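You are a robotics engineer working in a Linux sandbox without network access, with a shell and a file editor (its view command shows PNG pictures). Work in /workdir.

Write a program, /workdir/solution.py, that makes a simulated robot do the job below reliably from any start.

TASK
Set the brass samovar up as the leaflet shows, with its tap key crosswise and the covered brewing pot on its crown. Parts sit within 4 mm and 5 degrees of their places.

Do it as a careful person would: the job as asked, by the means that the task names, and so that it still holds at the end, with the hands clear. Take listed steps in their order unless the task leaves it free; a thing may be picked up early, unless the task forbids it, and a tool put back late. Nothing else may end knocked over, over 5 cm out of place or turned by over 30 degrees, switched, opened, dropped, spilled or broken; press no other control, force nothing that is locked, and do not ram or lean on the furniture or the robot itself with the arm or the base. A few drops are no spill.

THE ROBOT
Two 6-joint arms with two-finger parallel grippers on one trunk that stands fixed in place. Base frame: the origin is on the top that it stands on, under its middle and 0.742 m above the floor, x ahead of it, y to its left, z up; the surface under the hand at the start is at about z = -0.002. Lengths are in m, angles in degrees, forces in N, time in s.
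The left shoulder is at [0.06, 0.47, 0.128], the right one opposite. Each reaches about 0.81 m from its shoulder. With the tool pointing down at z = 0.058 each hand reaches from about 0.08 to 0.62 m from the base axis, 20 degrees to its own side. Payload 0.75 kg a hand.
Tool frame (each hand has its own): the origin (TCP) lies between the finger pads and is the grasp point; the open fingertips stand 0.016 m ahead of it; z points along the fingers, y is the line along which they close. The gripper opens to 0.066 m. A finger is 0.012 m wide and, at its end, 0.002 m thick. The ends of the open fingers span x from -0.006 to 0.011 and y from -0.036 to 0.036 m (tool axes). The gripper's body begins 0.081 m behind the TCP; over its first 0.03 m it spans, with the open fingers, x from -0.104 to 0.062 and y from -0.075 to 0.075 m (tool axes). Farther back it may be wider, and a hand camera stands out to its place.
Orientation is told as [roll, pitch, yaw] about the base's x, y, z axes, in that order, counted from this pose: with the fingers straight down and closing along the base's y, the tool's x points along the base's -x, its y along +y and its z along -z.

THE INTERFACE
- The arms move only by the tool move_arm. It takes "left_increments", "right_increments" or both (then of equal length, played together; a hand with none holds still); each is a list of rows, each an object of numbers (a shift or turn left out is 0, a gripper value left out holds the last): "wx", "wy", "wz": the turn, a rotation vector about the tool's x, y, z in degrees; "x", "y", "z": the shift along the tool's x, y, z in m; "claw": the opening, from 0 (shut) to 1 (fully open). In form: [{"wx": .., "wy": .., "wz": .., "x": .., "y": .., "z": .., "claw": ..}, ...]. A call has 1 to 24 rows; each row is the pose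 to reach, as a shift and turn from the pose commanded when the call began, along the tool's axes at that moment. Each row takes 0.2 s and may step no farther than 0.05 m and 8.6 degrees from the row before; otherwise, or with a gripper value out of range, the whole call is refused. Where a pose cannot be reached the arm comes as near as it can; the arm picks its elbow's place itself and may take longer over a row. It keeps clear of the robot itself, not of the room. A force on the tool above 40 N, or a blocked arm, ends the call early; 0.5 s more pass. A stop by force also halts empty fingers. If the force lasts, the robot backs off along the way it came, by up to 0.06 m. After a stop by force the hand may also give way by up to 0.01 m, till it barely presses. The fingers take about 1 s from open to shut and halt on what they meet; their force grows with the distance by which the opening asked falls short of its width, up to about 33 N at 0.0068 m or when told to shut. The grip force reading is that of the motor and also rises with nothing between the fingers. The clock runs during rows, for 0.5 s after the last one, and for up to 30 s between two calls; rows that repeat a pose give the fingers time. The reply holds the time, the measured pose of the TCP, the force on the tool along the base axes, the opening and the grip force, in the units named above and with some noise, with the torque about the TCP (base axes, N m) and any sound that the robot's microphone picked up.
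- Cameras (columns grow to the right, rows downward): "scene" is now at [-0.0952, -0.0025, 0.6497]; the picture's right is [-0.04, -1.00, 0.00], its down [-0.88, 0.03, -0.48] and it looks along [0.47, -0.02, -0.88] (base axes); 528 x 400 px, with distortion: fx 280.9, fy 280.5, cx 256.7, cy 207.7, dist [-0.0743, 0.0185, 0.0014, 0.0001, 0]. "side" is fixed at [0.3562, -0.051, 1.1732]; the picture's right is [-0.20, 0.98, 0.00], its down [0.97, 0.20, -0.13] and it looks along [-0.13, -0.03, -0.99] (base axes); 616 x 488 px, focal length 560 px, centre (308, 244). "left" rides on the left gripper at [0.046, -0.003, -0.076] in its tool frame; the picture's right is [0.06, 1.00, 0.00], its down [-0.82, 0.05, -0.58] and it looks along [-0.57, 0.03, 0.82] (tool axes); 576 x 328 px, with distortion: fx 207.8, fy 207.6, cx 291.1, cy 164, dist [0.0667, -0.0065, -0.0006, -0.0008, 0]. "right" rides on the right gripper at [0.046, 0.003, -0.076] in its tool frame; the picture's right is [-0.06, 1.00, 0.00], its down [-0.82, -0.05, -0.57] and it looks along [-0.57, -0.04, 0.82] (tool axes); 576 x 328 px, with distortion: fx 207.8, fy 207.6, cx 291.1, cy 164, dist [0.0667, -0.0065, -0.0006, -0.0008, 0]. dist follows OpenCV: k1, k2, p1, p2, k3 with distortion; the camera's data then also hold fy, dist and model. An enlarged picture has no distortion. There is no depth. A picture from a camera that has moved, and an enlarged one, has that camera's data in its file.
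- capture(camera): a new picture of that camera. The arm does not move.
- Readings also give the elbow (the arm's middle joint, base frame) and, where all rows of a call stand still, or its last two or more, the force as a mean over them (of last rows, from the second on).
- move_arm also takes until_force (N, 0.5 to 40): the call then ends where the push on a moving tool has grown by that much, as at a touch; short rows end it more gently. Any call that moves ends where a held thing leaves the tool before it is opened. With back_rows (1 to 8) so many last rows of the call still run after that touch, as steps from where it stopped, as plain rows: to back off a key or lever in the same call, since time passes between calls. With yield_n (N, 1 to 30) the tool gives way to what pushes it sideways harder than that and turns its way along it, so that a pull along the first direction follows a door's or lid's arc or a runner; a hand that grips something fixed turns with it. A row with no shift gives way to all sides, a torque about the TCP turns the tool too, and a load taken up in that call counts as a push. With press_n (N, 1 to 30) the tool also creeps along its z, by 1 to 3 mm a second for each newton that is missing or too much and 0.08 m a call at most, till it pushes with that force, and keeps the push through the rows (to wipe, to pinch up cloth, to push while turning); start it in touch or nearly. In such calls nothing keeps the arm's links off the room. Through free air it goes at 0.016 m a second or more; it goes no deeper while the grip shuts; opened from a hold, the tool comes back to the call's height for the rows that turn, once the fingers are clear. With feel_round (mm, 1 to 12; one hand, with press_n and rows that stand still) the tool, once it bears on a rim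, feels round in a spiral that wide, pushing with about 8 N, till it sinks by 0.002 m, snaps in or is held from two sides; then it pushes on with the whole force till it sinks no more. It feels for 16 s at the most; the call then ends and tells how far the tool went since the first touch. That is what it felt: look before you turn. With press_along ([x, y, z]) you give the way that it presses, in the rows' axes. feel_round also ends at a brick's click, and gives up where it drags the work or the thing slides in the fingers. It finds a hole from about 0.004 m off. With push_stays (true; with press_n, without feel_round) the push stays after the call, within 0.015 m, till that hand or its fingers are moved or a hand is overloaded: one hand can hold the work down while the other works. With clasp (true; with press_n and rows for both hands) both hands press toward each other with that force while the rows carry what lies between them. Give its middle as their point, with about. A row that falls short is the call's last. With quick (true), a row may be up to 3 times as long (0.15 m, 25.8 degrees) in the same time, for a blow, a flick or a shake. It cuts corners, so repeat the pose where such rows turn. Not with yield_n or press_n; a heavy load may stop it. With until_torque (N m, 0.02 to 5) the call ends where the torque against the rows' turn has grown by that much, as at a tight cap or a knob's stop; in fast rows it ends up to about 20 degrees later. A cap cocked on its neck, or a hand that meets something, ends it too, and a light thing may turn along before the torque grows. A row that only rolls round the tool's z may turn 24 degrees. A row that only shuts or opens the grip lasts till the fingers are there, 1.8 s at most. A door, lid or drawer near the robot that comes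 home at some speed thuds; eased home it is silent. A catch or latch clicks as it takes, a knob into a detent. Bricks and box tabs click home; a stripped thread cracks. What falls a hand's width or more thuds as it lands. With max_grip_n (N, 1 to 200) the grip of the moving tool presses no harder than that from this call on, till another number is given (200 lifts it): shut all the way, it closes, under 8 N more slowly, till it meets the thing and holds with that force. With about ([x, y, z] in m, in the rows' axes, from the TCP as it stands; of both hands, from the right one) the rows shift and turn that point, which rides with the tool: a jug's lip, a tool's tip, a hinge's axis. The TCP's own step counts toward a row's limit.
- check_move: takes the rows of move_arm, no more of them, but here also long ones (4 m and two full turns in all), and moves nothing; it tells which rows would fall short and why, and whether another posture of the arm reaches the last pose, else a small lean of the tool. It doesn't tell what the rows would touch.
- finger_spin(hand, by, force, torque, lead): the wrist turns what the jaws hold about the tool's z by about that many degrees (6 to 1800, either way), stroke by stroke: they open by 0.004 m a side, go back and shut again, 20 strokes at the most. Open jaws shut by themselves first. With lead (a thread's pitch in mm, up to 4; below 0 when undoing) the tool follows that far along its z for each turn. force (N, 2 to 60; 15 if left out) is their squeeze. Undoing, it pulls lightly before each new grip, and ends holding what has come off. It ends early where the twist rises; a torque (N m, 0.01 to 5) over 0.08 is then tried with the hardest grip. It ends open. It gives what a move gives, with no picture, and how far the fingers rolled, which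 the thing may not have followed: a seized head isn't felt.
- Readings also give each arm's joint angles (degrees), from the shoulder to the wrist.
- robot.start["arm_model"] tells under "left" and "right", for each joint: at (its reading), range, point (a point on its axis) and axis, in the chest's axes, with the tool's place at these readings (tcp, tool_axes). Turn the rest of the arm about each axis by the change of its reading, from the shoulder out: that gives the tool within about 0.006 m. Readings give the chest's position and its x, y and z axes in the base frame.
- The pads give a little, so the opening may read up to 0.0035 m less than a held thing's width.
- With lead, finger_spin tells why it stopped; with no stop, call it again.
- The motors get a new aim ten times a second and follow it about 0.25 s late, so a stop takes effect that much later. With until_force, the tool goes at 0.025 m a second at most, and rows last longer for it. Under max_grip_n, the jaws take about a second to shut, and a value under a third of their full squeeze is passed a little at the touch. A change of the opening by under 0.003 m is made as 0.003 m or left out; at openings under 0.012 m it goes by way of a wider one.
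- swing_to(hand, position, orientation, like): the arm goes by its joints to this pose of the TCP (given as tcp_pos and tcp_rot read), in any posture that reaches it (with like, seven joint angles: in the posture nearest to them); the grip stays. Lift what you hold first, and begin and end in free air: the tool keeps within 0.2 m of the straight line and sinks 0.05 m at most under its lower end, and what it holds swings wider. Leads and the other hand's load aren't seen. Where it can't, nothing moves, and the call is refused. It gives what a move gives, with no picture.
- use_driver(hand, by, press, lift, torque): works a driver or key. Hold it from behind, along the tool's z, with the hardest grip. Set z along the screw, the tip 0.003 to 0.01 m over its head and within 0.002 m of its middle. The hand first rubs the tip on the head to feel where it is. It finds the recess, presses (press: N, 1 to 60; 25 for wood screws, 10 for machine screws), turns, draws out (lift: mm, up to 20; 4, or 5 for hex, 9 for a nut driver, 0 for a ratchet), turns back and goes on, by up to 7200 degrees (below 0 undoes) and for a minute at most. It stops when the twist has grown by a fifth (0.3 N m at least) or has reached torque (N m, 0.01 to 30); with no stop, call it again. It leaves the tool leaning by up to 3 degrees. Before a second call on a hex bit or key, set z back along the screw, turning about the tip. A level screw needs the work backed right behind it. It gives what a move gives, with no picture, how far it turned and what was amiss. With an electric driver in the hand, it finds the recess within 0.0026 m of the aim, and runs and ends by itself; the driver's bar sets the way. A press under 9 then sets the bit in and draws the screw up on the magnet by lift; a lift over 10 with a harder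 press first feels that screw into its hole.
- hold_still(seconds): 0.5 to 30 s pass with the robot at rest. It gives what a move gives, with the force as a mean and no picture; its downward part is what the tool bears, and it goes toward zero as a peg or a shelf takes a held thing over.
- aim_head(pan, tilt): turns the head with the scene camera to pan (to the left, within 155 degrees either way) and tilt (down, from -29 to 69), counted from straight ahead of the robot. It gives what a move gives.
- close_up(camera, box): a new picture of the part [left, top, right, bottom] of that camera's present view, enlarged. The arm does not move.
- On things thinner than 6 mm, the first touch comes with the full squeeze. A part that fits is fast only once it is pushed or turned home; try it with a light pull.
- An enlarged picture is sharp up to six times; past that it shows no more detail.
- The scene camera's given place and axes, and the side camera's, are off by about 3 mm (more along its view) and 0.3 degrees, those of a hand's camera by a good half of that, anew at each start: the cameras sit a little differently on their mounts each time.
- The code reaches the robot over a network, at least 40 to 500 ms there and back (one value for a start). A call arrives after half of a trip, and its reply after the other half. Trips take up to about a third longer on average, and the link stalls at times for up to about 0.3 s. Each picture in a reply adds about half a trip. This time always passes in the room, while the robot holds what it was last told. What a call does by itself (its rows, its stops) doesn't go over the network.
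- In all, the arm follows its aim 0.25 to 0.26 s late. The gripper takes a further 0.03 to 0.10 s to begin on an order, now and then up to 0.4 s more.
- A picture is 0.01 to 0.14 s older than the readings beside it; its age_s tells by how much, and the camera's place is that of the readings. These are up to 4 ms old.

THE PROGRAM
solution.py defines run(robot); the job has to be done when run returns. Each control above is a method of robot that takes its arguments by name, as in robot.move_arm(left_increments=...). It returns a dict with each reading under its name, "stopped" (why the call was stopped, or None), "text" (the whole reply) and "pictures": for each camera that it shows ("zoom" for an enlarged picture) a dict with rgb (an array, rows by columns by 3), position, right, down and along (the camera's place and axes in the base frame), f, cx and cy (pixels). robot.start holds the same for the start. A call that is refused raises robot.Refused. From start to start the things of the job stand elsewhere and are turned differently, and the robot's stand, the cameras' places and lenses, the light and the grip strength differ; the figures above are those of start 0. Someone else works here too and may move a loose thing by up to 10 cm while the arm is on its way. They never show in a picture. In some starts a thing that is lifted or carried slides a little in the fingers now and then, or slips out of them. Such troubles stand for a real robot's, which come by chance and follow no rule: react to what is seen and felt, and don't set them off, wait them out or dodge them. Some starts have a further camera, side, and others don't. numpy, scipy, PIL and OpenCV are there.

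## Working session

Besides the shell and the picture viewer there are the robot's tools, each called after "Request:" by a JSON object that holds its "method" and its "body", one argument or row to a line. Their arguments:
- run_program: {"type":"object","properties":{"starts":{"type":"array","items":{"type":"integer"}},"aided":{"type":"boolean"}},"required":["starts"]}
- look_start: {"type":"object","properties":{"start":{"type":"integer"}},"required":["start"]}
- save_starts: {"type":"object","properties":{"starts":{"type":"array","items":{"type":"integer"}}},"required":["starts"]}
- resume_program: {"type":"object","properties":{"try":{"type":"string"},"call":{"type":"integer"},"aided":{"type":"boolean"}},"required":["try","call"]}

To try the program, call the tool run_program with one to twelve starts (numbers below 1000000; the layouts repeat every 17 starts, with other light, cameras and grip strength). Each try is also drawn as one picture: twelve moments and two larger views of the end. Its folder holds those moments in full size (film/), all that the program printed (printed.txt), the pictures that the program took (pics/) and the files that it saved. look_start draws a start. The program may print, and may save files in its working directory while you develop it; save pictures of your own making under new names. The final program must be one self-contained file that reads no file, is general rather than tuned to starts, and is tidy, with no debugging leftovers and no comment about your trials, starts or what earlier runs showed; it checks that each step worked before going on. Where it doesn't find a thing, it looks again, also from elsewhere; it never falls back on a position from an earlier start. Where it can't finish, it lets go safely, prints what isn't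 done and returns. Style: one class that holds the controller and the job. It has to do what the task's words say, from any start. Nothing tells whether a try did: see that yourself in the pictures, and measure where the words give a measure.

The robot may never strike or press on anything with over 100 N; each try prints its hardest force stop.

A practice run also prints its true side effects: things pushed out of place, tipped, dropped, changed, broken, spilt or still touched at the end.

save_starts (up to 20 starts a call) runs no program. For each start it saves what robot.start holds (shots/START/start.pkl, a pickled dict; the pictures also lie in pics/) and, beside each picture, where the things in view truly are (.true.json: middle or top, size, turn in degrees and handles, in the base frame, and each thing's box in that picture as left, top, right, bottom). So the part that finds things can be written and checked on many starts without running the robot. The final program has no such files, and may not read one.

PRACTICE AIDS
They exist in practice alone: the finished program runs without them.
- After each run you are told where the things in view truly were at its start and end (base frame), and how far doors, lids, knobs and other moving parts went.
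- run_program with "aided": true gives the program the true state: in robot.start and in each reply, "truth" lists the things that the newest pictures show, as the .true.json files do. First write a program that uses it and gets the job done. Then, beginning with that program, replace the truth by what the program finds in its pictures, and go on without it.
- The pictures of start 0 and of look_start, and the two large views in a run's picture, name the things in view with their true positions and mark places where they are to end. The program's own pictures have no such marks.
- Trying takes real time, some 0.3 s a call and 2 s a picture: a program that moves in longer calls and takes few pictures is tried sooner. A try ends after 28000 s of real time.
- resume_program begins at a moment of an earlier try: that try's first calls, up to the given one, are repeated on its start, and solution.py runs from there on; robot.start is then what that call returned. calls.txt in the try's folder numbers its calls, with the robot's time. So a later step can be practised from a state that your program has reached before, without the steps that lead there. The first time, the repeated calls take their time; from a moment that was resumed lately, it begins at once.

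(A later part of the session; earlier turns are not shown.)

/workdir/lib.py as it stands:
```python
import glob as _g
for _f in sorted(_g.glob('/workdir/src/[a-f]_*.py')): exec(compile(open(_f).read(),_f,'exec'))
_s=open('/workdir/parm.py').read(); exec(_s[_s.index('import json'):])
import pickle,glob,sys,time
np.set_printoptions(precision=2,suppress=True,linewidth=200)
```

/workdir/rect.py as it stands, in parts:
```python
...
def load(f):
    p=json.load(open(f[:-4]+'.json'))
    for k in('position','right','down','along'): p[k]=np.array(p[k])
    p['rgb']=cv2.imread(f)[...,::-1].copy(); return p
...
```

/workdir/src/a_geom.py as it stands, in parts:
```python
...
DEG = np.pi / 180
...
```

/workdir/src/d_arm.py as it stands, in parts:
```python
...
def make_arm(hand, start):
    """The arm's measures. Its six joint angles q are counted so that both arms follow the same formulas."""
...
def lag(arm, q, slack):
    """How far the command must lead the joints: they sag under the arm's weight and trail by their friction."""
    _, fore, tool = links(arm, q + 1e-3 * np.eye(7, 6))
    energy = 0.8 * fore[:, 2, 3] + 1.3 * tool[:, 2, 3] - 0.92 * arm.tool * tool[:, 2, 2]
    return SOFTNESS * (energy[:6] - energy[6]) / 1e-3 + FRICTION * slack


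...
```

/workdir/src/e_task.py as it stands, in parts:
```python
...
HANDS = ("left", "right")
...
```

Request:
{"method": "run_program", "body": {
  "starts": [102,103,104,105,106,107,108,109,110,111,112,113],
  "aided": true
}}

```text
start 102: the program ran to its end; ended at 60 s after 62 calls; force stops 0; side effects: none; picture: runs/008_start102/film.png
truly, at the start (base frame, m): brass charcoal samovar middle [0.213, 0.026, 0.117], turned -92.0 degrees; brass tap key middle [0.203, 0.272, 0.038], turned -163.0 degrees; samovar ring lid middle [0.369, 0.289, 0.027], turned 109.0 degrees; samovar crown middle [0.068, -0.247, 0.024], turned 35.0 degrees; small brewing pot middle [0.246, -0.332, 0.041], turned 136.0 degrees; brewing pot cover middle [0.337, -0.159, 0.014], turned 65.0 degrees; samovar leaflet middle [0.479, -0.339, 0.13], turned -97.0 degrees; teapot board middle [0.217, -0.281, 0.002], turned -114.0 degrees; samovar lid board middle [0.292, 0.306, 0.015], turned -120.0 degrees
truly, at the end (base frame, m): brass charcoal samovar middle [0.213, 0.026, 0.117], turned -92.0 degrees; brass tap key middle [0.203, 0.272, 0.038], turned -163.0 degrees; samovar ring lid middle [0.369, 0.289, 0.027], turned 109.0 degrees; samovar crown middle [0.068, -0.247, 0.024], turned 35.0 degrees; small brewing pot middle [0.246, -0.332, 0.041], turned 136.0 degrees; brewing pot cover middle [0.337, -0.159, 0.014], turned 65.0 degrees; samovar leaflet middle [0.479, -0.339, 0.13], turned -97.0 degrees; samovar lid board middle [0.292, 0.306, 0.015], turned -120.0 degrees; teapot board middle [0.217, -0.281, 0.002], turned -114.0 degrees
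   see fingers right  t=0 m=0.96 n=160 chi=1 d=[ 0.39 -0.38 -1.03  0.05  0.02  0.27  0.  ]
   see fingers left   t=0 m=0.98 n=160 chi=2 d=[ 1.27 -0.89 -1.27 -0.23  0.05 -0.22 -0.01]
park left 2.6944055557250977 [0.24 0.43 0.35]
park right 2.472763776779175 [ 0.24 -0.43  0.35]
left [-3.3 -1.9  2.2 -0.2  0.1  0.1] False [-0.7 -0.  -1.6  0.4  0.3 -0.2]
left [-1.8   1.1   3.1  -0.29 -0.1   0.02] False [-1.2  1.   1.7 -0.   0.  -0.1]
left [-0.8  -1.   -4.6   0.55  0.25 -0.02] False [-1.2   0.9   0.3  -0.37 -0.15 -0.38]
left [ 2.9  -0.3  -2.2   0.12 -0.08  0.3 ] False [ 0.8  -0.2   0.9  -0.16 -0.23 -0.2 ]
right [-4.  -0.7  1.5  0.1 -0.3 -0.1] False [ 0.2  0.7 -2.9 -0.6  0.8 -0.2]
right [-1.1  -1.8   1.5   0.19 -0.1   0.45] True [ 0.1   0.4  -0.7  -0.19 -0.2  -0.15]
right [ 2.4   0.5  -1.2   0.11  0.4  -0.13] True [ 0.2   0.    0.1  -0.09  0.05  0.3 ]
right [ 0.8   4.2   0.6   0.41 -0.58 -0.4 ] True [ 0.1  -0.2   0.7   0.3  -0.05 -0.  ]

start 103: the program ran to its end; ended at 63 s after 61 calls; force stops 0; side effects: none; picture: runs/008_start103/film.png
truly, at the start (base frame, m): brass charcoal samovar middle [0.311, 0.08, 0.101], turned -91.0 degrees; brass tap key middle [0.167, 0.134, 0.021], turned 147.0 degrees; samovar ring lid middle [0.346, 0.284, 0.02], turned -164.0 degrees; samovar crown middle [0.393, -0.107, 0.02], turned 112.0 degrees; small brewing pot middle [0.411, -0.292, 0.034], turned -9.0 degrees; brewing pot cover middle [0.246, -0.327, 0.014], turned 97.0 degrees; samovar lid board middle [0.298, 0.358, 0.009], turned -72.0 degrees; teapot board middle [0.335, -0.219, -0.002], turned -87.0 degrees; samovar leaflet middle [0.598, -0.165, 0.126], turned -87.0 degrees
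truly, at the end (base frame, m): brass charcoal samovar middle [0.311, 0.08, 0.101], turned -91.0 degrees; brass tap key middle [0.167, 0.134, 0.021], turned 147.0 degrees; samovar ring lid middle [0.346, 0.284, 0.02], turned -164.0 degrees; samovar crown middle [0.393, -0.107, 0.02], turned 112.0 degrees; small brewing pot middle [0.411, -0.292, 0.034], turned -9.0 degrees; brewing pot cover middle [0.246, -0.327, 0.014], turned 97.0 degrees; samovar lid board middle [0.298, 0.358, 0.009], turned -72.0 degrees; teapot board middle [0.335, -0.219, -0.002], turned -87.0 degrees
   see fingers right  t=0 m=0.97 n=160 chi=4 d=[ 0.72  1.29  3.24  0.19 -0.06  0.29  0.02]
   see fingers left   t=0 m=0.91 n=160 chi=1 d=[ 0.95  0.34 -1.23 -0.26 -0.08 -0.28 -0.02]
park left 2.614311456680298 [0.24 0.43 0.35]
park right 3.9239001274108887 [ 0.24 -0.43  0.35]
left [-0.4  1.   1.4  0.   0.1  0.2] False [ 0.   0.7 -2.   0.7  0.5  0. ]
left [-2.    0.6   2.   -0.39 -0.2   0.1 ] False [ 1.7 -0.3 -0.8 -0.  -0.4  0.4]
left [-1.3  -1.3  -4.    0.23  0.4  -0.13] False [-0.2   0.6  -0.9   0.23 -0.2  -0.19]
left [-1.5   0.2  -2.5   0.02 -0.1   0.3 ] False [ 0.5   0.9   0.6   0.15 -0.28  0.2 ]
right [-0.3  0.7  3.6  0.3 -0.1  0.1] True [ 0.2 -0.2 -0.3  0.4 -0.1  0.3]
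right [-2.4   0.1  -2.   -0.48 -0.1   0.07] True [ 0.2  -0.3   1.    0.48 -0.2   0.03]
right [ 2.9   0.1  -2.2  -0.52  0.1  -0.35] True [-0.3  -0.1   1.1  -0.03  0.35  0.21]
right [ 0.4   1.2   0.9   0.05 -0.31 -0.3 ] False [ 0.9  -0.3  -1.7  -0.53 -0.11  0.3 ]

start 104: the program ran to its end; ended at 62 s after 63 calls; force stops 0; side effects: none; picture: runs/008_start104/film.png
truly, at the start (base frame, m): brass charcoal samovar middle [0.336, -0.067, 0.106], turned -105.0 degrees; brass tap key middle [0.271, 0.216, 0.03], turned -74.0 degrees; samovar ring lid middle [0.407, 0.296, 0.019], turned -177.0 degrees; samovar crown middle [0.162, -0.092, 0.012], turned 176.0 degrees; small brewing pot middle [0.259, -0.415, 0.034], turned 75.0 degrees; brewing pot cover middle [0.266, -0.259, 0.015], turned -131.0 degrees; teapot board middle [0.236, -0.322, -0.005], turned -111.0 degrees; samovar lid board middle [0.367, 0.23, 0.008], turned -124.0 degrees; samovar leaflet middle [0.507, -0.442, 0.124], turned -97.0 degrees
truly, at the end (base frame, m): brass charcoal samovar middle [0.336, -0.067, 0.106], turned -105.0 degrees; brass tap key middle [0.271, 0.216, 0.03], turned -74.0 degrees; samovar ring lid middle [0.407, 0.296, 0.019], turned -177.0 degrees; samovar crown middle [0.162, -0.092, 0.012], turned 176.0 degrees; small brewing pot middle [0.259, -0.415, 0.034], turned 75.0 degrees; brewing pot cover middle [0.266, -0.259, 0.015], turned -131.0 degrees; teapot board middle [0.236, -0.322, -0.005], turned -111.0 degrees; samovar leaflet middle [0.507, -0.442, 0.124], turned -97.0 degrees; samovar lid board middle [0.367, 0.23, 0.008], turned -124.0 degrees
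   see fingers right  t=0 m=0.94 n=160 chi=2 d=[-1.28  0.97  1.54  0.04 -0.2   0.27  0.01]
   see fingers left   t=0 m=0.91 n=160 chi=3 d=[-0.75 -0.91  1.45 -0.36 -0.39 -0.36  0.01]
park left 3.5578033924102783 [0.24 0.43 0.35]
park right 2.318615674972534 [ 0.24 -0.43  0.35]
left [-4.2  0.6  0.4 -0.1 -0.2  0. ] False [ 0.7 -1.6  1.2 -0.4 -0.2 -0.1]
left [ 0.3   0.7  -0.2  -0.1  -0.1  -0.13] True [-0.6   0.3  -0.7  -0.1   0.1  -0.13]
left [-1.   -1.3  -0.2   0.35 -0.2   0.09] True [ 0.3  -0.2   0.7  -0.14 -0.35 -0.07]
left [ 0.3  -2.   -0.4   0.13 -0.18  0.2 ] False [ 1.3   1.3   1.4  -0.41 -0.58  0.3 ]
right [-2.4  0.   0.9 -0.1 -0.  -0.2] False [-1.8 -1.4  1.8 -0.1  0.1  0.1]
right [-0.4  -1.8   0.6   0.19  0.   -0.05] True [ 0.4   0.5  -0.2  -0.29 -0.   -0.08]
right [-0.4  -0.1  -1.2  -0.12  0.   -0.08] False [ 1.7  -0.3   0.6   0.14 -0.35 -0.13]
right [-1.    1.4  -0.2  -0.23 -0.16 -0.  ] False [-1.3  -0.9   1.9   0.61 -0.01  0.2 ]

start 105: the program ran to its end; ended at 86 s after 60 calls; force stops 0; side effects: none; picture: runs/008_start105/film.png
truly, at the start (base frame, m): brass charcoal samovar middle [0.328, 0.148, 0.102], turned -86.0 degrees; brass tap key middle [0.157, 0.255, 0.02], turned 50.0 degrees; samovar ring lid middle [0.403, 0.523, 0.017], turned 119.0 degrees; samovar crown middle [0.183, 0.049, 0.012], turned 144.0 degrees; small brewing pot middle [0.377, -0.083, 0.033], turned -128.0 degrees; brewing pot cover middle [0.308, -0.301, 0.007], turned -96.0 degrees; samovar lid board middle [0.318, 0.46, 0.008], turned -102.0 degrees
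truly, at the end (base frame, m): brass charcoal samovar middle [0.328, 0.148, 0.102], turned -86.0 degrees; brass tap key middle [0.157, 0.255, 0.02], turned 50.0 degrees; samovar ring lid middle [0.403, 0.523, 0.017], turned 119.0 degrees; samovar crown middle [0.183, 0.049, 0.012], turned 144.0 degrees; small brewing pot middle [0.377, -0.083, 0.033], turned -128.0 degrees; brewing pot cover middle [0.308, -0.301, 0.007], turned -96.0 degrees; samovar lid board middle [0.318, 0.46, 0.008], turned -102.0 degrees
   see fingers right  t=0 m=0.99 n=160 chi=1 d=[-1.28  0.66  1.19  0.2   0.04  0.05  0.02]
   see fingers left   t=0 m=0.91 n=160 chi=3 d=[-2.57 -1.15  1.77 -0.19 -0.09 -0.15  0.01]
park left 2.4218032360076904 [0.24 0.43 0.35]
park right 2.0381293296813965 [ 0.24 -0.43  0.35]
left [-1.7  0.1  2.6  0.   0.3  0.2] True [-0.   0.4 -1.1  0.4 -0.2 -0. ]
left [ 0.2   0.   -1.3   0.09  0.3  -0.57] False [ 1.1   0.   -0.9   0.1  -0.2  -0.17]
left [ 1.    1.1  -0.5   0.23  0.2   0.12] False [ 1.5   1.3  -2.1   0.55  0.05  0.13]
left [-0.8  -1.   -1.   -0.08 -0.12  0.3 ] True [ 0.2   0.5   0.9  -0.3  -0.05 -0.2 ]
right [-3.1 -1.7  0.6  0.   0.1  0.1] False [-0.7  0.6  2.6  0.7 -0.   0.3]
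right [-0.2  -1.7  -0.8   0.1  -0.1  -0.27] True [ 0.   -0.1  -0.6  -0.19  0.4   0.15]
right [ 0.5   0.6   0.6  -0.12 -0.4  -0.07] False [ 1.3  -0.5  -0.9  -0.52 -0.09 -0.09]
right [-0.2   2.2   0.4   0.69 -0.12 -0.4 ] True [ 0.2  -0.1   0.8   0.12  0.08  0.2 ]

start 106: the program ran to its end; ended at 71 s after 56 calls; force stops 0; side effects: none; picture: runs/008_start106/film.png
truly, at the start (base frame, m): brass charcoal samovar middle [0.329, -0.065, 0.101], turned -53.0 degrees; brass tap key middle [0.196, 0.235, 0.028], turned -119.0 degrees; samovar ring lid middle [0.401, 0.195, 0.014], turned -7.0 degrees; samovar crown middle [0.149, -0.248, 0.011], turned -121.0 degrees; small brewing pot middle [0.346, -0.491, 0.023], turned -158.0 degrees; brewing pot cover middle [0.354, -0.325, 0.015], turned 29.0 degrees; teapot board middle [0.408, -0.308, -0.004], turned -73.0 degrees; samovar lid board middle [0.256, 0.248, 0.007], turned -81.0 degrees; samovar leaflet middle [0.651, -0.277, 0.124], turned -79.0 degrees
truly, at the end (base frame, m): brass charcoal samovar middle [0.329, -0.065, 0.101], turned -53.0 degrees; brass tap key middle [0.196, 0.235, 0.028], turned -119.0 degrees; samovar ring lid middle [0.401, 0.195, 0.014], turned -7.0 degrees; samovar crown middle [0.149, -0.248, 0.011], turned -121.0 degrees; small brewing pot middle [0.346, -0.491, 0.023], turned -158.0 degrees; brewing pot cover middle [0.354, -0.325, 0.015], turned 29.0 degrees; samovar lid board middle [0.256, 0.248, 0.007], turned -81.0 degrees; teapot board middle [0.408, -0.308, -0.004], turned -73.0 degrees
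   see fingers right  t=0 m=0.99 n=160 chi=3 d=[ 2.03 -0.19 -1.94  0.16  0.12  0.32 -0.01]
   see fingers left   t=0 m=0.91 n=160 chi=2 d=[ 0.33  0.42  0.97 -0.21 -0.16 -0.47  0.01]
park left 4.156026601791382 [0.24 0.43 0.35]
park right 2.5768532752990723 [ 0.24 -0.43  0.35]
left [-2.  -1.3  1.5 -0.3 -0.1  0.4] True [-0.6  0.3 -0.3 -0.2  0.5  0.1]
left [ 0.7  -0.7   0.7   0.29 -0.3  -0.42] True [-0.4   0.5  -0.1   0.1   0.1  -0.07]
left [ 1.4   0.4   1.1   0.17 -0.1   0.05] True [ 0.1  -0.7   0.4  -0.17  0.1   0.25]
left [ 0.2   1.3  -1.9   0.13 -0.18 -0.3 ] True [ 0.2  -0.4   0.3  -0.27  0.36 -0.1 ]
right [-1.6  0.8  0.8 -0.3 -0.  -0.3] False [-0.2  0.1 -2.  -0.5  0.   0.3]
right [-1.   -0.2   0.7  -0.1   0.1   0.07] False [ 1.8  -0.9   0.6  -0.29 -0.4  -0.58]
right [-1.2  -0.5   0.4   0.06 -0.1   0.42] True [-0.1  -0.4   0.9   0.23  0.   -0.14]
right [-1.3   2.    0.2  -0.12 -0.08 -0.  ] True [-0.3   0.2   0.1   0.56  0.31  0.3 ]

start 107: the program ran to its end; ended at 65 s after 56 calls; force stops 0; side effects: none; picture: runs/008_start107/film.png
truly, at the start (base frame, m): brass charcoal samovar middle [0.358, -0.007, 0.101], turned -87.0 degrees; brass tap key middle [0.222, 0.085, 0.023], turned -152.0 degrees; samovar ring lid middle [0.15, 0.269, 0.014], turned -40.0 degrees; samovar crown middle [0.181, -0.174, 0.016], turned -147.0 degrees; small brewing pot middle [0.424, -0.372, 0.035], turned 70.0 degrees; brewing pot cover middle [0.263, -0.41, 0.015], turned -80.0 degrees; teapot board middle [0.344, -0.295, 0.001], turned -83.0 degrees; samovar lid board middle [0.368, 0.3, 0.012], turned -107.0 degrees; samovar leaflet middle [0.618, -0.329, 0.129], turned -93.0 degrees
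truly, at the end (base frame, m): brass charcoal samovar middle [0.358, -0.007, 0.101], turned -87.0 degrees; brass tap key middle [0.222, 0.085, 0.023], turned -152.0 degrees; samovar ring lid middle [0.15, 0.269, 0.014], turned -40.0 degrees; samovar crown middle [0.181, -0.174, 0.016], turned -147.0 degrees; small brewing pot middle [0.424, -0.372, 0.035], turned 70.0 degrees; brewing pot cover middle [0.263, -0.41, 0.015], turned -80.0 degrees; teapot board middle [0.344, -0.295, 0.001], turned -83.0 degrees; samovar lid board middle [0.368, 0.3, 0.012], turned -107.0 degrees
   see fingers right  t=0 m=0.94 n=160 chi=6 d=[-1.72  1.2   4.5  -0.02 -0.1   0.08  0.03]
   see fingers left   t=0 m=0.92 n=160 chi=2 d=[ 0.61 -0.53 -2.37 -0.13  0.01 -0.26 -0.01]
park left 3.3046422004699707 [0.24 0.43 0.35]
park right 2.66574764251709 [ 0.24 -0.43  0.35]
left [-1.3  0.4  1.   0.  -0.3 -0. ] True [ 0.4 -0.2  0.9 -0.3  0.1 -0. ]
left [-1.3   1.8   1.3   0.19 -0.4   0.05] False [-1.4   0.   -1.9  -0.1   0.5  -0.43]
left [ 2.9  -0.6  -2.4   0.58  0.    0.41] True [ 0.1   0.5  -1.    0.23 -0.2  -0.39]
left [ 1.2  -0.9   1.6   0.21 -0.06  0.1 ] True [-0.5  -0.1   0.8  -0.35  0.24  0.3 ]
right [-3.1  2.2  1.6  0.  -0.3 -0. ] True [-0.  -0.3  0.7  0.5 -0.   0.1]
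right [ 1.8   0.2  -0.   -0.29  0.    0.02] True [-0.2  -0.6  -0.8   0.1   0.   -0.07]
right [-2.1   2.   -1.4  -0.23 -0.2   0.19] True [ 0.3  -0.4   0.7   0.32 -0.05  0.06]
right [-0.7   1.7  -5.3  -0.2   0.03 -0.  ] False [-0.6   1.   -0.5   0.13  0.18  0.1 ]

start 108: the program ran to its end; ended at 58 s after 59 calls; force stops 0; side effects: none; picture: runs/008_start108/film.png
truly, at the start (base frame, m): brass charcoal samovar middle [0.281, -0.009, 0.108], turned -78.0 degrees; brass tap key middle [0.359, 0.139, 0.004], turned 32.0 degrees; samovar ring lid middle [0.381, 0.293, 0.023], turned -71.0 degrees; samovar crown middle [0.145, -0.2, 0.022], turned 113.0 degrees; small brewing pot middle [0.296, -0.257, 0.038], turned -3.0 degrees; brewing pot cover middle [0.231, -0.382, 0.02], turned -63.0 degrees; samovar lid board middle [0.267, 0.248, 0.013], turned -77.0 degrees; teapot board middle [0.26, -0.288, 0.001], turned -77.0 degrees; samovar leaflet middle [0.553, -0.356, 0.129], turned -86.0 degrees
truly, at the end (base frame, m): brass charcoal samovar middle [0.281, -0.009, 0.108], turned -78.0 degrees; brass tap key middle [0.359, 0.139, 0.004], turned 32.0 degrees; samovar ring lid middle [0.381, 0.293, 0.023], turned -71.0 degrees; samovar crown middle [0.145, -0.2, 0.022], turned 113.0 degrees; small brewing pot middle [0.296, -0.257, 0.038], turned -3.0 degrees; brewing pot cover middle [0.231, -0.382, 0.02], turned -63.0 degrees; teapot board middle [0.26, -0.288, 0.001], turned -77.0 degrees; samovar lid board middle [0.267, 0.248, 0.013], turned -77.0 degrees; samovar leaflet middle [0.553, -0.356, 0.129], turned -86.0 degrees
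   see fingers right  t=0 m=0.98 n=160 chi=1 d=[-1.25  0.14  0.67  0.14  0.    0.29  0.02]
   see fingers left   t=0 m=0.97 n=160 chi=1 d=[ 0.23 -0.25 -1.15 -0.19  0.01 -0.27 -0.  ]
park left 2.866426706314087 [0.24 0.43 0.35]
park right 2.736408233642578 [ 0.24 -0.43  0.35]
left [-0.4 -1.8  1.6 -0.1 -0.3  0.1] True [-0.1 -0.5  0.8  0.  -0.1 -0.1]
left [-1.    0.6   0.6   0.19 -0.1   0.05] False [-0.9   1.1  -0.3   0.39 -0.1  -0.2 ]
left [-0.9   1.8   0.4   0.35  0.   -0.25] True [ 0.4   0.4  -0.1   0.15  0.35  0.47]
left [ 3.4  -1.9   0.   -0.34 -0.37 -0.1 ] True [-0.5  -0.3   0.5  -0.21  0.06  0.  ]
right [-0.9 -0.6  2.6  0.3 -0.5 -0.1] False [ 1.3 -0.2  0.2  0.  -0.5 -0.1]
right [-0.8  -0.2   1.1  -0.1   0.2   0.27] True [ 0.2   0.2   0.9   0.29 -0.2   0.08]
right [ 1.2  -1.   -2.4  -0.23  0.2  -0.32] False [-0.7   2.   -0.6   0.12 -0.    0.08]
right [ 2.    0.6  -1.1  -0.15 -0.28 -0.1 ] False [ 1.    0.5   0.3   0.34 -0.37  0.1 ]

start 109: the program ran to its end; ended at 62 s after 58 calls; force stops 0; side effects: none; picture: runs/008_start109/film.png
truly, at the start (base frame, m): brass charcoal samovar middle [0.254, 0.002, 0.101], turned -81.0 degrees; brass tap key middle [0.061, 0.134, 0.022], turned -135.0 degrees; samovar ring lid middle [0.376, 0.277, 0.019], turned 115.0 degrees; samovar crown middle [0.19, -0.211, 0.023], turned 21.0 degrees; small brewing pot middle [0.317, -0.261, 0.034], turned -114.0 degrees; brewing pot cover middle [-0.019, -0.137, 0.009], turned -164.0 degrees; samovar lid board middle [0.278, 0.272, 0.01], turned -120.0 degrees; samovar leaflet middle [0.493, -0.317, 0.127], turned -93.0 degrees; teapot board middle [0.258, -0.294, -0.001], turned -87.0 degrees
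truly, at the end (base frame, m): brass charcoal samovar middle [0.254, 0.002, 0.101], turned -81.0 degrees; brass tap key middle [0.061, 0.134, 0.022], turned -135.0 degrees; samovar ring lid middle [0.376, 0.277, 0.019], turned 115.0 degrees; samovar crown middle [0.19, -0.211, 0.023], turned 21.0 degrees; small brewing pot middle [0.317, -0.261, 0.034], turned -114.0 degrees; brewing pot cover middle [-0.019, -0.137, 0.009], turned -164.0 degrees; teapot board middle [0.258, -0.294, -0.001], turned -87.0 degrees; samovar leaflet middle [0.493, -0.317, 0.127], turned -93.0 degrees; samovar lid board middle [0.278, 0.272, 0.01], turned -120.0 degrees
   see fingers right  t=0 m=0.97 n=160 chi=3 d=[-2.15  0.91  2.    0.1   0.12  0.16  0.04]
   see fingers left   t=0 m=0.99 n=160 chi=2 d=[ 0.21 -0.56 -2.43  0.    0.07 -0.14 -0.02]
park left 2.6657893657684326 [0.24 0.43 0.35]
park right 2.6441171169281006 [ 0.24 -0.43  0.35]
left [-0.2  0.3  1.6 -0.2  0.   0.5] False [ 1.2  0.4  2.5 -0.5 -0.5  0.3]
left [-1.8  -1.2  -0.1   0.29  0.2  -0.02] True [ 0.2  -0.2   0.1  -0.19  0.    0.05]
left [-0.5   1.1  -1.5   0.09 -0.35 -0.21] False [ 2.    0.5   0.    0.12 -0.2   0.13]
left [ 1.2   0.2   0.    0.25 -0.26  0.1 ] False [ 1.1   0.6  -0.1  -0.3  -0.05  0.3 ]
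right [-1.2 -0.3  1.7  0.1  0.1  0.3] True [ 0.2  0.4 -0.9  0.1 -0.3 -0. ]
right [-0.5  0.2  1.4  0.   0.2  0.1] True [ 0.4   0.2   0.5  -0.19 -0.1  -0.15]
right [ 0.9   1.   -3.   -0.26  0.15  0.  ] True [-0.4   0.5   0.2   0.06 -0.1   0.12]
right [-1.   -2.   -1.7  -0.59  0.1  -0.2 ] False [ 0.2  -1.1   0.5   0.02  0.1   0.1 ]

start 110: the program ran to its end; ended at 65 s after 62 calls; force stops 0; side effects: none; picture: runs/008_start110/film.png
truly, at the start (base frame, m): brass charcoal samovar middle [0.305, -0.046, 0.107], turned -110.0 degrees; brass tap key middle [0.129, 0.173, 0.027], turned 173.0 degrees; samovar ring lid middle [0.362, 0.251, 0.026], turned -12.0 degrees; samovar crown middle [0.098, -0.13, 0.02], turned 65.0 degrees; small brewing pot middle [0.336, -0.437, 0.036], turned -92.0 degrees; brewing pot cover middle [0.383, -0.273, 0.023], turned 32.0 degrees; teapot board middle [0.286, -0.332, 0.004], turned -87.0 degrees; samovar leaflet middle [0.544, -0.344, 0.133], turned -95.0 degrees; samovar lid board middle [0.317, 0.304, 0.016], turned -83.0 degrees
truly, at the end (base frame, m): brass charcoal samovar middle [0.305, -0.046, 0.107], turned -110.0 degrees; brass tap key middle [0.129, 0.173, 0.027], turned 173.0 degrees; samovar ring lid middle [0.362, 0.251, 0.026], turned -12.0 degrees; samovar crown middle [0.098, -0.13, 0.02], turned 65.0 degrees; small brewing pot middle [0.336, -0.437, 0.036], turned -92.0 degrees; brewing pot cover middle [0.383, -0.273, 0.023], turned 32.0 degrees; teapot board middle [0.286, -0.332, 0.004], turned -87.0 degrees; samovar lid board middle [0.317, 0.304, 0.016], turned -83.0 degrees; samovar leaflet middle [0.544, -0.344, 0.133], turned -95.0 degrees
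   see fingers right  t=0 m=0.96 n=160 chi=2 d=[ 1.93  1.32  0.64  0.01 -0.1   0.31 -0.01]
   see fingers left   t=0 m=0.93 n=160 chi=1 d=[-1.03  0.27  1.72  0.07 -0.06 -0.14  0.01]
park left 3.425058603286743 [0.24 0.43 0.35]
park right 2.629384994506836 [ 0.24 -0.43  0.35]
left [-1.7 -0.5 -1.1  0.1 -0.1  0.2] True [-0.5 -0.5 -0.6  0.3  0.1  0. ]
left [-1.5  -0.2   0.7  -0.48 -0.4  -0.33] True [ 0.4   0.4   0.   -0.19  0.1  -0.05]
left [ 1.2   0.7  -1.    0.35  0.    0.05] False [ 0.5   0.9  -1.4   0.    0.2   0.25]
left [-0.   -1.5  -2.1   0.02 -0.1  -0.1 ] False [ 0.2  -0.9  -0.2  -0.08 -0.12 -0.1 ]
right [-1.   0.3  1.2 -0.2 -0.5  0. ] False [-0.2 -0.9 -0.1 -0.6 -0.  -0.3]
right [-1.7   0.8   0.1   0.29 -0.1  -0.12] True [-0.2  -0.2  -0.2   0.1   0.2   0.43]
right [ 3.   -1.6  -2.7  -0.55 -0.15 -0.47] False [ 0.1   0.5  -2.   -0.12 -0.2   0.17]
right [ 0.1   0.1  -0.6  -0.12 -0.08 -0.  ] False [-1.7   0.5   0.5  -0.34  0.36 -0.1 ]

start 111: the program ran to its end; ended at 67 s after 68 calls; force stops 0; side effects: none; picture: runs/008_start111/film.png
truly, at the start (base frame, m): brass charcoal samovar middle [0.224, 0.024, 0.102], turned -92.0 degrees; brass tap key middle [0.397, 0.12, 0.023], turned 141.0 degrees; samovar ring lid middle [0.355, 0.362, 0.022], turned -131.0 degrees; samovar crown middle [0.197, -0.381, 0.024], turned -85.0 degrees; small brewing pot middle [0.166, -0.236, 0.036], turned 78.0 degrees; brewing pot cover middle [0.371, -0.201, 0.01], turned -45.0 degrees; samovar lid board middle [0.297, 0.35, 0.011], turned -112.0 degrees; teapot board middle [0.247, -0.292, 0.0], turned -66.0 degrees; samovar leaflet middle [0.538, -0.285, 0.129], turned -87.0 degrees
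truly, at the end (base frame, m): brass charcoal samovar middle [0.182, -0.011, 0.102], turned -92.0 degrees; brass tap key middle [0.397, 0.12, 0.023], turned 141.0 degrees; samovar ring lid middle [0.355, 0.362, 0.022], turned -131.0 degrees; samovar crown middle [0.197, -0.381, 0.024], turned -85.0 degrees; small brewing pot middle [0.166, -0.236, 0.036], turned 78.0 degrees; brewing pot cover middle [0.371, -0.201, 0.01], turned -45.0 degrees; samovar lid board middle [0.297, 0.35, 0.011], turned -112.0 degrees; teapot board middle [0.247, -0.292, 0.0], turned -66.0 degrees; samovar leaflet middle [0.538, -0.285, 0.129], turned -87.0 degrees
   see fingers right  t=0 m=0.97 n=160 chi=2 d=[-1.59  1.79  0.71  0.18  0.05  0.17  0.02]
   see fingers left   t=0 m=0.97 n=160 chi=0 d=[-0.23 -0.59 -0.69 -0.12  0.07 -0.05  0.  ]
park left 2.6725220680236816 [0.24 0.43 0.35]
park right 3.5812594890594482 [ 0.24 -0.43  0.35]
left [-2.1 -1.5  0.2  0.2 -0.3 -0.2] False [-1.2  0.1 -0.4 -0.1  0.4  0.2]
left [-0.1  -1.5   0.3   0.29 -0.2  -0.12] False [-1.1  -0.4  -1.6   0.29  0.4  -0.12]
left [ 1.7   3.1   0.7   0.09 -0.15  0.15] False [-1.9   0.    0.1  -0.03  0.05  0.02]
left [-0.4  -0.9  -1.5   0.12 -0.08 -0.1 ] False [ 1.5  -1.4  -0.5  -0.11 -0.53 -0.1 ]
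right [-3.5  0.2  2.  -0.1 -0.  -0.2] False [ 0.1 -1.   0.3  0.5 -0.3 -0.2]
right [-1.4  -0.8   0.2  -0.29  0.2   0.52] False [ 0.7  -0.8  -1.3  -0.39  0.2  -0.2 ]
right [-2.4   1.1  -0.1  -0.12 -0.2   0.47] False [-0.3  -0.    3.8   0.61 -0.15 -0.06]
right [ 3.1  -0.8  -3.4   0.06 -0.21  0.  ] True [-0.4  -0.2  -1.   -0.54 -0.21 -0.  ]

start 112: the program ran to its end; ended at 65 s after 57 calls; force stops 0; side effects: none; picture: runs/008_start112/film.png
truly, at the start (base frame, m): brass charcoal samovar middle [0.312, -0.025, 0.112], turned -88.0 degrees; brass tap key middle [0.171, 0.349, 0.028], turned 133.0 degrees; samovar ring lid middle [0.433, 0.292, 0.026], turned -58.0 degrees; samovar crown middle [0.175, -0.248, 0.029], turned 118.0 degrees; small brewing pot middle [0.347, -0.314, 0.041], turned 101.0 degrees; brewing pot cover middle [0.175, -0.361, 0.023], turned 94.0 degrees; samovar leaflet middle [0.539, -0.272, 0.131], turned -96.0 degrees; teapot board middle [0.264, -0.284, 0.003], turned -100.0 degrees; samovar lid board middle [0.365, 0.317, 0.015], turned -93.0 degrees
truly, at the end (base frame, m): brass charcoal samovar middle [0.318, -0.083, 0.112], turned -87.0 degrees; brass tap key middle [0.171, 0.349, 0.028], turned 133.0 degrees; samovar ring lid middle [0.433, 0.292, 0.026], turned -58.0 degrees; samovar crown middle [0.175, -0.248, 0.029], turned 118.0 degrees; small brewing pot middle [0.347, -0.314, 0.041], turned 101.0 degrees; brewing pot cover middle [0.175, -0.361, 0.023], turned 94.0 degrees; teapot board middle [0.264, -0.284, 0.003], turned -100.0 degrees; samovar lid board middle [0.365, 0.317, 0.015], turned -93.0 degrees; samovar leaflet middle [0.539, -0.272, 0.131], turned -96.0 degrees
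   see fingers right  t=0 m=0.98 n=160 chi=3 d=[ 2.32 -1.48  0.77  0.23 -0.04  0.42  0.01]
   see fingers left   t=0 m=0.88 n=160 chi=3 d=[-1.12  0.04 -2.34  0.06 -0.23 -0.28 -0.03]
park left 3.5113370418548584 [0.24 0.43 0.35]
park right 3.3683300018310547 [ 0.24 -0.43  0.35]
left [-3.2  0.7  2.8 -0.2 -0.5 -0.1] False [-1.   1.3  1.4 -0.2 -0.1  0. ]
left [ 0.7   0.4  -0.1   0.19  0.2   0.25] True [-0.2  -0.    0.   -0.29 -0.   -0.08]
left [ 0.   -1.6  -1.8   0.4  -0.09 -0.29] True [ 0.2   0.1  -0.6   0.06  0.1   0.42]
left [-0.5   0.1  -1.1  -0.2  -0.04 -0.3 ] True [-0.2   0.4   0.2   0.1   0.02  0.  ]
right [-1.8 -0.   0.4 -0.2  0.1 -0.1] True [ 0.   0.5  0.   0.6 -0.   0.1]
right [ 0.5  -0.4  -1.2  -0.29  0.    0.12] True [ 0.2   0.2  -0.3   0.1   0.   -0.07]
right [ 0.2  -0.1  -2.1  -0.26 -0.05  0.35] False [-0.4  -0.8   2.3  -0.14 -0.05 -0.36]
right [-0.1   1.5  -1.6   0.23  0.16  0.1 ] False [ 0.1   0.8  -0.2   0.23  0.16  0.2 ]

start 113: the program ran to its end; ended at 68 s after 65 calls; force stops 0; side effects: none; picture: runs/008_start113/film.png
truly, at the start (base frame, m): brass charcoal samovar middle [0.346, -0.102, 0.115], turned -106.0 degrees; brass tap key middle [0.246, 0.135, 0.025], turned 81.0 degrees; samovar ring lid middle [0.532, 0.11, 0.021], turned 166.0 degrees; samovar crown middle [0.029, -0.173, 0.017], turned -61.0 degrees; small brewing pot middle [0.367, -0.382, 0.039], turned 172.0 degrees; brewing pot cover middle [0.139, -0.278, 0.01], turned 99.0 degrees; samovar lid board middle [0.406, 0.192, 0.012], turned -105.0 degrees; teapot board middle [0.309, -0.41, -0.001], turned -94.0 degrees; samovar leaflet middle [0.569, -0.42, 0.127], turned -97.0 degrees
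truly, at the end (base frame, m): brass charcoal samovar middle [0.346, -0.102, 0.115], turned -106.0 degrees; brass tap key middle [0.246, 0.135, 0.025], turned 81.0 degrees; samovar ring lid middle [0.532, 0.11, 0.021], turned 166.0 degrees; samovar crown middle [0.029, -0.173, 0.017], turned -61.0 degrees; small brewing pot middle [0.367, -0.382, 0.039], turned 172.0 degrees; brewing pot cover middle [0.139, -0.278, 0.01], turned 99.0 degrees; teapot board middle [0.309, -0.41, -0.001], turned -94.0 degrees; samovar leaflet middle [0.569, -0.42, 0.127], turned -97.0 degrees
   see fingers right  t=0 m=0.95 n=160 chi=3 d=[ 2.19  1.42  0.4   0.23 -0.13  0.34 -0.01]
   see fingers left   t=0 m=0.96 n=160 chi=10 d=[-3.62 -3.98  3.15 -0.04 -0.18 -0.15  0.04]
park left 3.4710910320281982 [0.24 0.43 0.35]
park right 2.2889468669891357 [ 0.24 -0.43  0.35]
left [-4.7  1.2  4.  -0.2  0.2  0.2] False [ 0.8  2.5  1.4  0.2 -0.3 -0. ]
left [-0.1 -1.5 -0.1  0.  -0.3 -0.2] False [-0.9  -2.2  -0.5  -0.19 -0.1  -0.05]
left [ 1.5   0.1  -2.8   0.26  0.15  0.  ] True [-0.   -0.6   0.1  -0.32 -0.05 -0.16]
left [ 2.1  -2.1  -0.3   0.43 -0.13  0.  ] True [ 0.5  -0.    1.   -0.47 -0.19 -0.1 ]
right [-2.2 -2.3  0.1  0.1  0.  -0.1] False [-0.4 -1.9  0.1 -0.4 -0.1  0.1]
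right [ 2.6   0.9   2.3   0.29 -0.1   0.18] False [-0.3  -1.2  -2.1  -0.48  0.3   0.17]
right [ 0.8  -2.    1.1   0.06 -0.3  -0.03] True [-0.1  -0.7  -0.2   0.26 -0.15 -0.1 ]
right [ 1.2   1.1  -3.4   0.06 -0.21  0.  ] True [-0.2   0.2   0.8  -0.14  0.33  0.  ]
```

```bash
cd /workdir && cat > t10.py <<'E'
from lib import *
A=[]
for f in sorted(glob.glob('runs/008_*/log.pkl')):
    L=pickle.load(open(f,'rb')); st=f[14:17]
    for h in HANDS:
        arm=make_arm(h,L['start']); M=[m for m in L['moves'] if m['hand']==h]
        lagm=np.array([m['cmd']-m['q'] for m in M])/DEG; sl=np.array([m['slack'] for m in M]); sag=np.array([lag(arm,m['q'],0) for m in M])/DEG
        mv=np.array([m['q']-m['q0'] for m in M])/DEG
        o=[]
        for j in range(6):
            Xm=np.c_[sl[:,j],sag[:,j],np.ones(len(M))]; c=np.linalg.lstsq(Xm,lagm[:,j],rcond=1e-3)[0]; o.append((*c,(Xm@c-lagm[:,j]).std()))
        o=np.array(o); print(st,h[0],'db',o[:,0],'sag',o[[1,2,4],1],'res',o[:,3])
        A.append((lagm,sl,sag,mv,np.array([m['cmd'] for m in M])/DEG))
for k in (0,5):
  lagm,sl,sag,mv,cmd=A[k]
  for i in range(1,16): print('dcmd',cmd[i]-cmd[i-1],'dq',mv[i],'lag-sag',(lagm-sag)[i])
E
python3 t10.py
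```

```text
102 l db [0.15 0.46 0.51 0.11 0.02 0.13] sag [ 0.51  2.87 -0.16] res [0.64 0.18 0.26 0.39 0.23 0.45]
102 r db [-0.07  0.49  0.57  0.1   0.09  0.17] sag [ 1.32 -7.36  0.68] res [0.66 0.23 0.26 0.39 0.28 0.54]
103 l db [0.15 0.47 0.49 0.12 0.12 0.12] sag [0.81 1.01 0.57] res [0.5  0.16 0.37 0.34 0.24 0.39]
103 r db [-0.3   0.37  0.43  0.27  0.1  -0.04] sag [-1.   -0.67  0.92] res [0.75 0.19 0.35 0.47 0.36 0.61]
104 l db [0.11 0.43 0.48 0.15 0.1  0.17] sag [-0.1   0.14  0.4 ] res [0.87 0.25 0.23 0.34 0.38 0.65]
104 r db [0.15 0.45 0.45 0.13 0.09 0.24] sag [ 1.12 -2.15  0.55] res [0.59 0.16 0.17 0.26 0.22 0.43]
105 l db [0.17 0.51 0.49 0.21 0.16 0.36] sag [ 1.51 -1.08  0.51] res [0.47 0.12 0.14 0.41 0.23 0.43]
105 r db [0.2  0.4  0.38 0.23 0.21 0.24] sag [1.87 1.57 0.31] res [0.29 0.17 0.2  0.26 0.2  0.32]
106 l db [-0.29  0.52  0.54  0.09  0.    0.23] sag [0.   0.83 0.12] res [0.72 0.13 0.21 0.39 0.28 0.63]
106 r db [-0.01  0.5   0.51  0.12  0.1   0.24] sag [ 1.38 -2.63  1.11] res [0.4  0.11 0.11 0.36 0.21 0.36]
107 l db [-0.01  0.5   0.52  0.    0.12  0.06] sag [ 0.96 -4.85  1.38] res [0.88 0.18 0.17 0.48 0.31 0.72]
107 r db [0.22 0.43 0.57 0.17 0.14 0.29] sag [ 0.89  1.46 -0.14] res [0.52 0.12 0.25 0.33 0.28 0.33]
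108 l db [0.04 0.57 0.49 0.15 0.11 0.24] sag [ 1.56 -3.57  0.1 ] res [0.66 0.2  0.2  0.37 0.29 0.52]
108 r db [0.   0.48 0.51 0.16 0.02 0.18] sag [ 1.2  -2.55  0.9 ] res [0.75 0.12 0.14 0.39 0.23 0.62]
109 l db [0.04 0.5  0.44 0.2  0.14 0.37] sag [ 0.92 -1.16  0.92] res [0.62 0.16 0.13 0.35 0.28 0.42]
109 r db [-0.08  0.53  0.51  0.14  0.08  0.09] sag [0.24 2.59 0.75] res [0.7  0.1  0.2  0.34 0.27 0.55]
110 l db [-0.16  0.43  0.38  0.12  0.13  0.11] sag [ 0.7   1.32 -0.33] res [0.81 0.13 0.26 0.44 0.32 0.66]
110 r db [0.12 0.47 0.43 0.2  0.05 0.11] sag [1.06 0.02 0.65] res [0.68 0.1  0.22 0.32 0.24 0.46]
111 l db [0.16 0.47 0.5  0.15 0.08 0.2 ] sag [0.85 0.59 0.45] res [0.54 0.12 0.15 0.43 0.18 0.48]
111 r db [-0.01  0.47  0.47  0.17 -0.    0.17] sag [0.23 1.11 0.2 ] res [0.82 0.2  0.19 0.34 0.35 0.66]
112 l db [-0.11  0.37  0.51  0.24  0.01  0.14] sag [-0.11  1.82  0.29] res [0.79 0.14 0.11 0.31 0.31 0.62]
112 r db [0.02 0.48 0.41 0.18 0.02 0.2 ] sag [ 0.42 -0.99  1.08] res [0.66 0.11 0.18 0.5  0.26 0.57]
113 l db [-0.08  0.39  0.52  0.16 -0.05  0.1 ] sag [-0.05  0.74  0.46] res [0.91 0.19 0.19 0.42 0.42 0.71]
113 r db [0.1  0.52 0.52 0.17 0.06 0.26] sag [0.9  1.28 0.02] res [0.5  0.2  0.4  0.33 0.31 0.42]
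dcmd [ -69.68   17.11   -8.08   25.86   -5.84 -135.22] dq [ -70.96   16.29   -7.12   27.01   -6.42 -135.55] lag-sag [-0.21  1.32 -0.45 -0.17  0.07 -0.51]
dcmd [-0.67  0.   -0.44 -0.66  0.76 -0.83] dq [-0.52  0.22 -0.63 -0.67  0.7  -1.  ] lag-sag [-0.35  1.1  -0.26 -0.15  0.12 -0.34]
dcmd [-0.16 -1.22  1.2   0.91 -0.82  0.76] dq [-0.3  -0.51  0.26  0.88 -0.65  0.03] lag-sag [-0.21  0.38  0.68 -0.13 -0.04  0.39]
dcmd [ 0.71  1.28 -1.04 -0.84  0.7   0.11] dq [-0.03  0.41  0.01 -0.56  0.4   0.22] lag-sag [ 0.53  1.25 -0.37 -0.4   0.25  0.28]
dcmd [ 0.17 -1.12 -0.07  0.59 -0.58 -0.69] dq [ 0.27 -0.3  -0.23  0.19 -0.3  -0.18] lag-sag [ 0.44  0.42 -0.21 -0.   -0.02 -0.24]
dcmd [ 7.79  6.55 -5.61 11.67 -9.6  10.72] dq [ 8.05  6.07 -5.5  11.44 -9.79 10.27] lag-sag [ 0.18  1.01 -0.31  0.13  0.26  0.22]
dcmd [-0.65 -1.38 -0.23 -0.54  0.78 -0.04] dq [-0.13 -0.77  0.03 -0.19  0.5   0.1 ] lag-sag [-0.34  0.39 -0.57 -0.23  0.54  0.08]
dcmd [ 0.67  1.35 -0.21  0.55 -0.62 -0.74] dq [-0.04  0.43 -0.14  0.26 -0.44 -0.65] lag-sag [ 0.37  1.31 -0.64  0.05  0.35 -0.01]
dcmd [ 0.12 -1.05 -0.12 -0.61  0.72  1.11] dq [-0.01 -0.16 -0.23 -0.27  0.67  0.72] lag-sag [ 0.5   0.42 -0.54 -0.28  0.4   0.38]
dcmd [ 0.12  1.08  1.15  0.55 -0.85 -0.81] dq [ 0.17  0.31  0.26  0.11 -0.72 -0.33] lag-sag [ 0.46  1.2   0.36  0.16  0.27 -0.09]
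dcmd [-11.45   4.53  -2.69 -11.94 -48.42  47.65] dq [-10.76   4.53  -2.03 -11.23 -48.13  47.26] lag-sag [-0.23  1.34 -0.23 -0.44  0.33  0.3 ]
dcmd [-0.23  0.18  1.37  0.7   0.49 -0.85] dq [-0.39  0.25  0.73  0.76 -0.07 -0.64] lag-sag [-0.06  1.27  0.41 -0.51  0.89  0.09]
dcmd [ 0.78 -1.01 -1.43 -0.91  0.15  0.96] dq [ 0.17 -0.05 -0.39 -1.12  0.53  0.92] lag-sag [ 0.55  0.31 -0.63 -0.29  0.5   0.12]
dcmd [-0.   -0.    0.01  1.08 -0.85 -1.14] dq [ 0.15 -0.14  0.05  0.61 -0.91 -0.44] lag-sag [ 0.4   0.45 -0.67  0.17  0.57 -0.57]
dcmd [-0.74  1.12 -0.01 -0.02  0.93 -0.08] dq [-0.26  0.59 -0.7   0.6   1.11 -0.73] lag-sag [-0.08  0.98  0.02 -0.45  0.37  0.07]
dcmd [ 70.17  17.19  -8.47 -25.85  -5.66 135.66] dq [ 71.49  16.38  -7.72 -26.71  -6.17 136.15] lag-sag [ 0.25  1.22 -0.38  0.02  0.25  0.57]
dcmd [ 0.48 -1.12 -0.08 -0.05  0.73  0.67] dq [ 0.1  -0.31 -0.2  -0.02  0.73  0.79] lag-sag [ 0.63  0.4  -0.27 -0.01  0.25  0.45]
dcmd [ 0.38  1.16  1.15 -0.02 -0.9  -0.73] dq [ 1.04  0.39  0.24 -0.2  -0.52  0.19] lag-sag [-0.04  1.19  0.64  0.17 -0.14 -0.48]
dcmd [-1.26 -1.21 -1.1   0.6   0.51 -0.31] dq [-0.58 -0.43 -0.37  0.36  0.43 -0.29] lag-sag [-0.72  0.4  -0.1   0.4  -0.05 -0.5 ]
dcmd [-0.06  1.22  1.26 -0.65 -0.8  -0.02] dq [-0.22  0.43  0.42 -0.23 -0.88 -0.08] lag-sag [-0.55  1.2   0.73 -0.02  0.02 -0.44]
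dcmd [ -7.8    5.19  -6.97 -11.62  -9.26 -10.02] dq [ -7.7    5.64  -6.26 -11.52  -9.06  -9.93] lag-sag [-0.65  0.85  0.03 -0.02 -0.09 -0.52]
dcmd [-0.25 -1.35  1.22  0.6  -0.04 -0.16] dq [-0.39 -0.62  0.46  0.39 -0.27 -0.27] lag-sag [-0.52  0.11  0.79  0.18  0.14 -0.4 ]
dcmd [ 11.54   5.99  -2.74  11.23 -48.59 -46.81] dq [ 10.97   5.26  -2.02  10.99 -48.1  -47.  ] lag-sag [ 0.05  1.    0.14  0.32 -0.01 -0.22]
dcmd [ 0.11 -1.05  1.22 -0.7  -0.06  0.84] dq [ 0.05 -0.07  0.45 -0.62 -0.28  0.75] lag-sag [ 0.11  0.02  0.91  0.24  0.2  -0.12]
dcmd [ 0.06  0.02 -1.22  0.8   0.64 -1.08] dq [-0.04 -0.1  -0.09  0.55  0.38 -0.8 ] lag-sag [ 0.2   0.13 -0.23  0.48  0.46 -0.4 ]
dcmd [ 0.1   1.1  -0.11 -0.64 -0.64  0.9 ] dq [ 0.12  0.03 -0.07 -0.6  -0.56  0.37] lag-sag [ 0.19  1.2  -0.26  0.45  0.39  0.14]
dcmd [-0.02  0.08 -0.05  0.83  0.82 -0.65] dq [ 0.12  0.09 -0.12  0.57  0.72  0.02] lag-sag [ 0.04  1.19 -0.2   0.71  0.48 -0.53]
dcmd [10.8  -6.88  4.29  0.31 57.92 -9.14] dq [10.59 -6.34  3.58  0.5  57.29 -9.42] lag-sag [ 0.25  0.45  0.43  0.52  0.67 -0.25]
dcmd [ 0.43  1.28 -1.23 -0.67  0.11  0.97] dq [ 0.54  0.36 -0.18 -0.31  0.48  0.37] lag-sag [ 0.14  1.38 -0.63  0.16  0.31  0.35]
dcmd [-0.7  -1.07 -0.06  0.51 -0.8   0.03] dq [ 0.18  0.13 -0.3   0.11 -0.52  0.11] lag-sag [-0.74  0.18 -0.39  0.56  0.03  0.27]
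```

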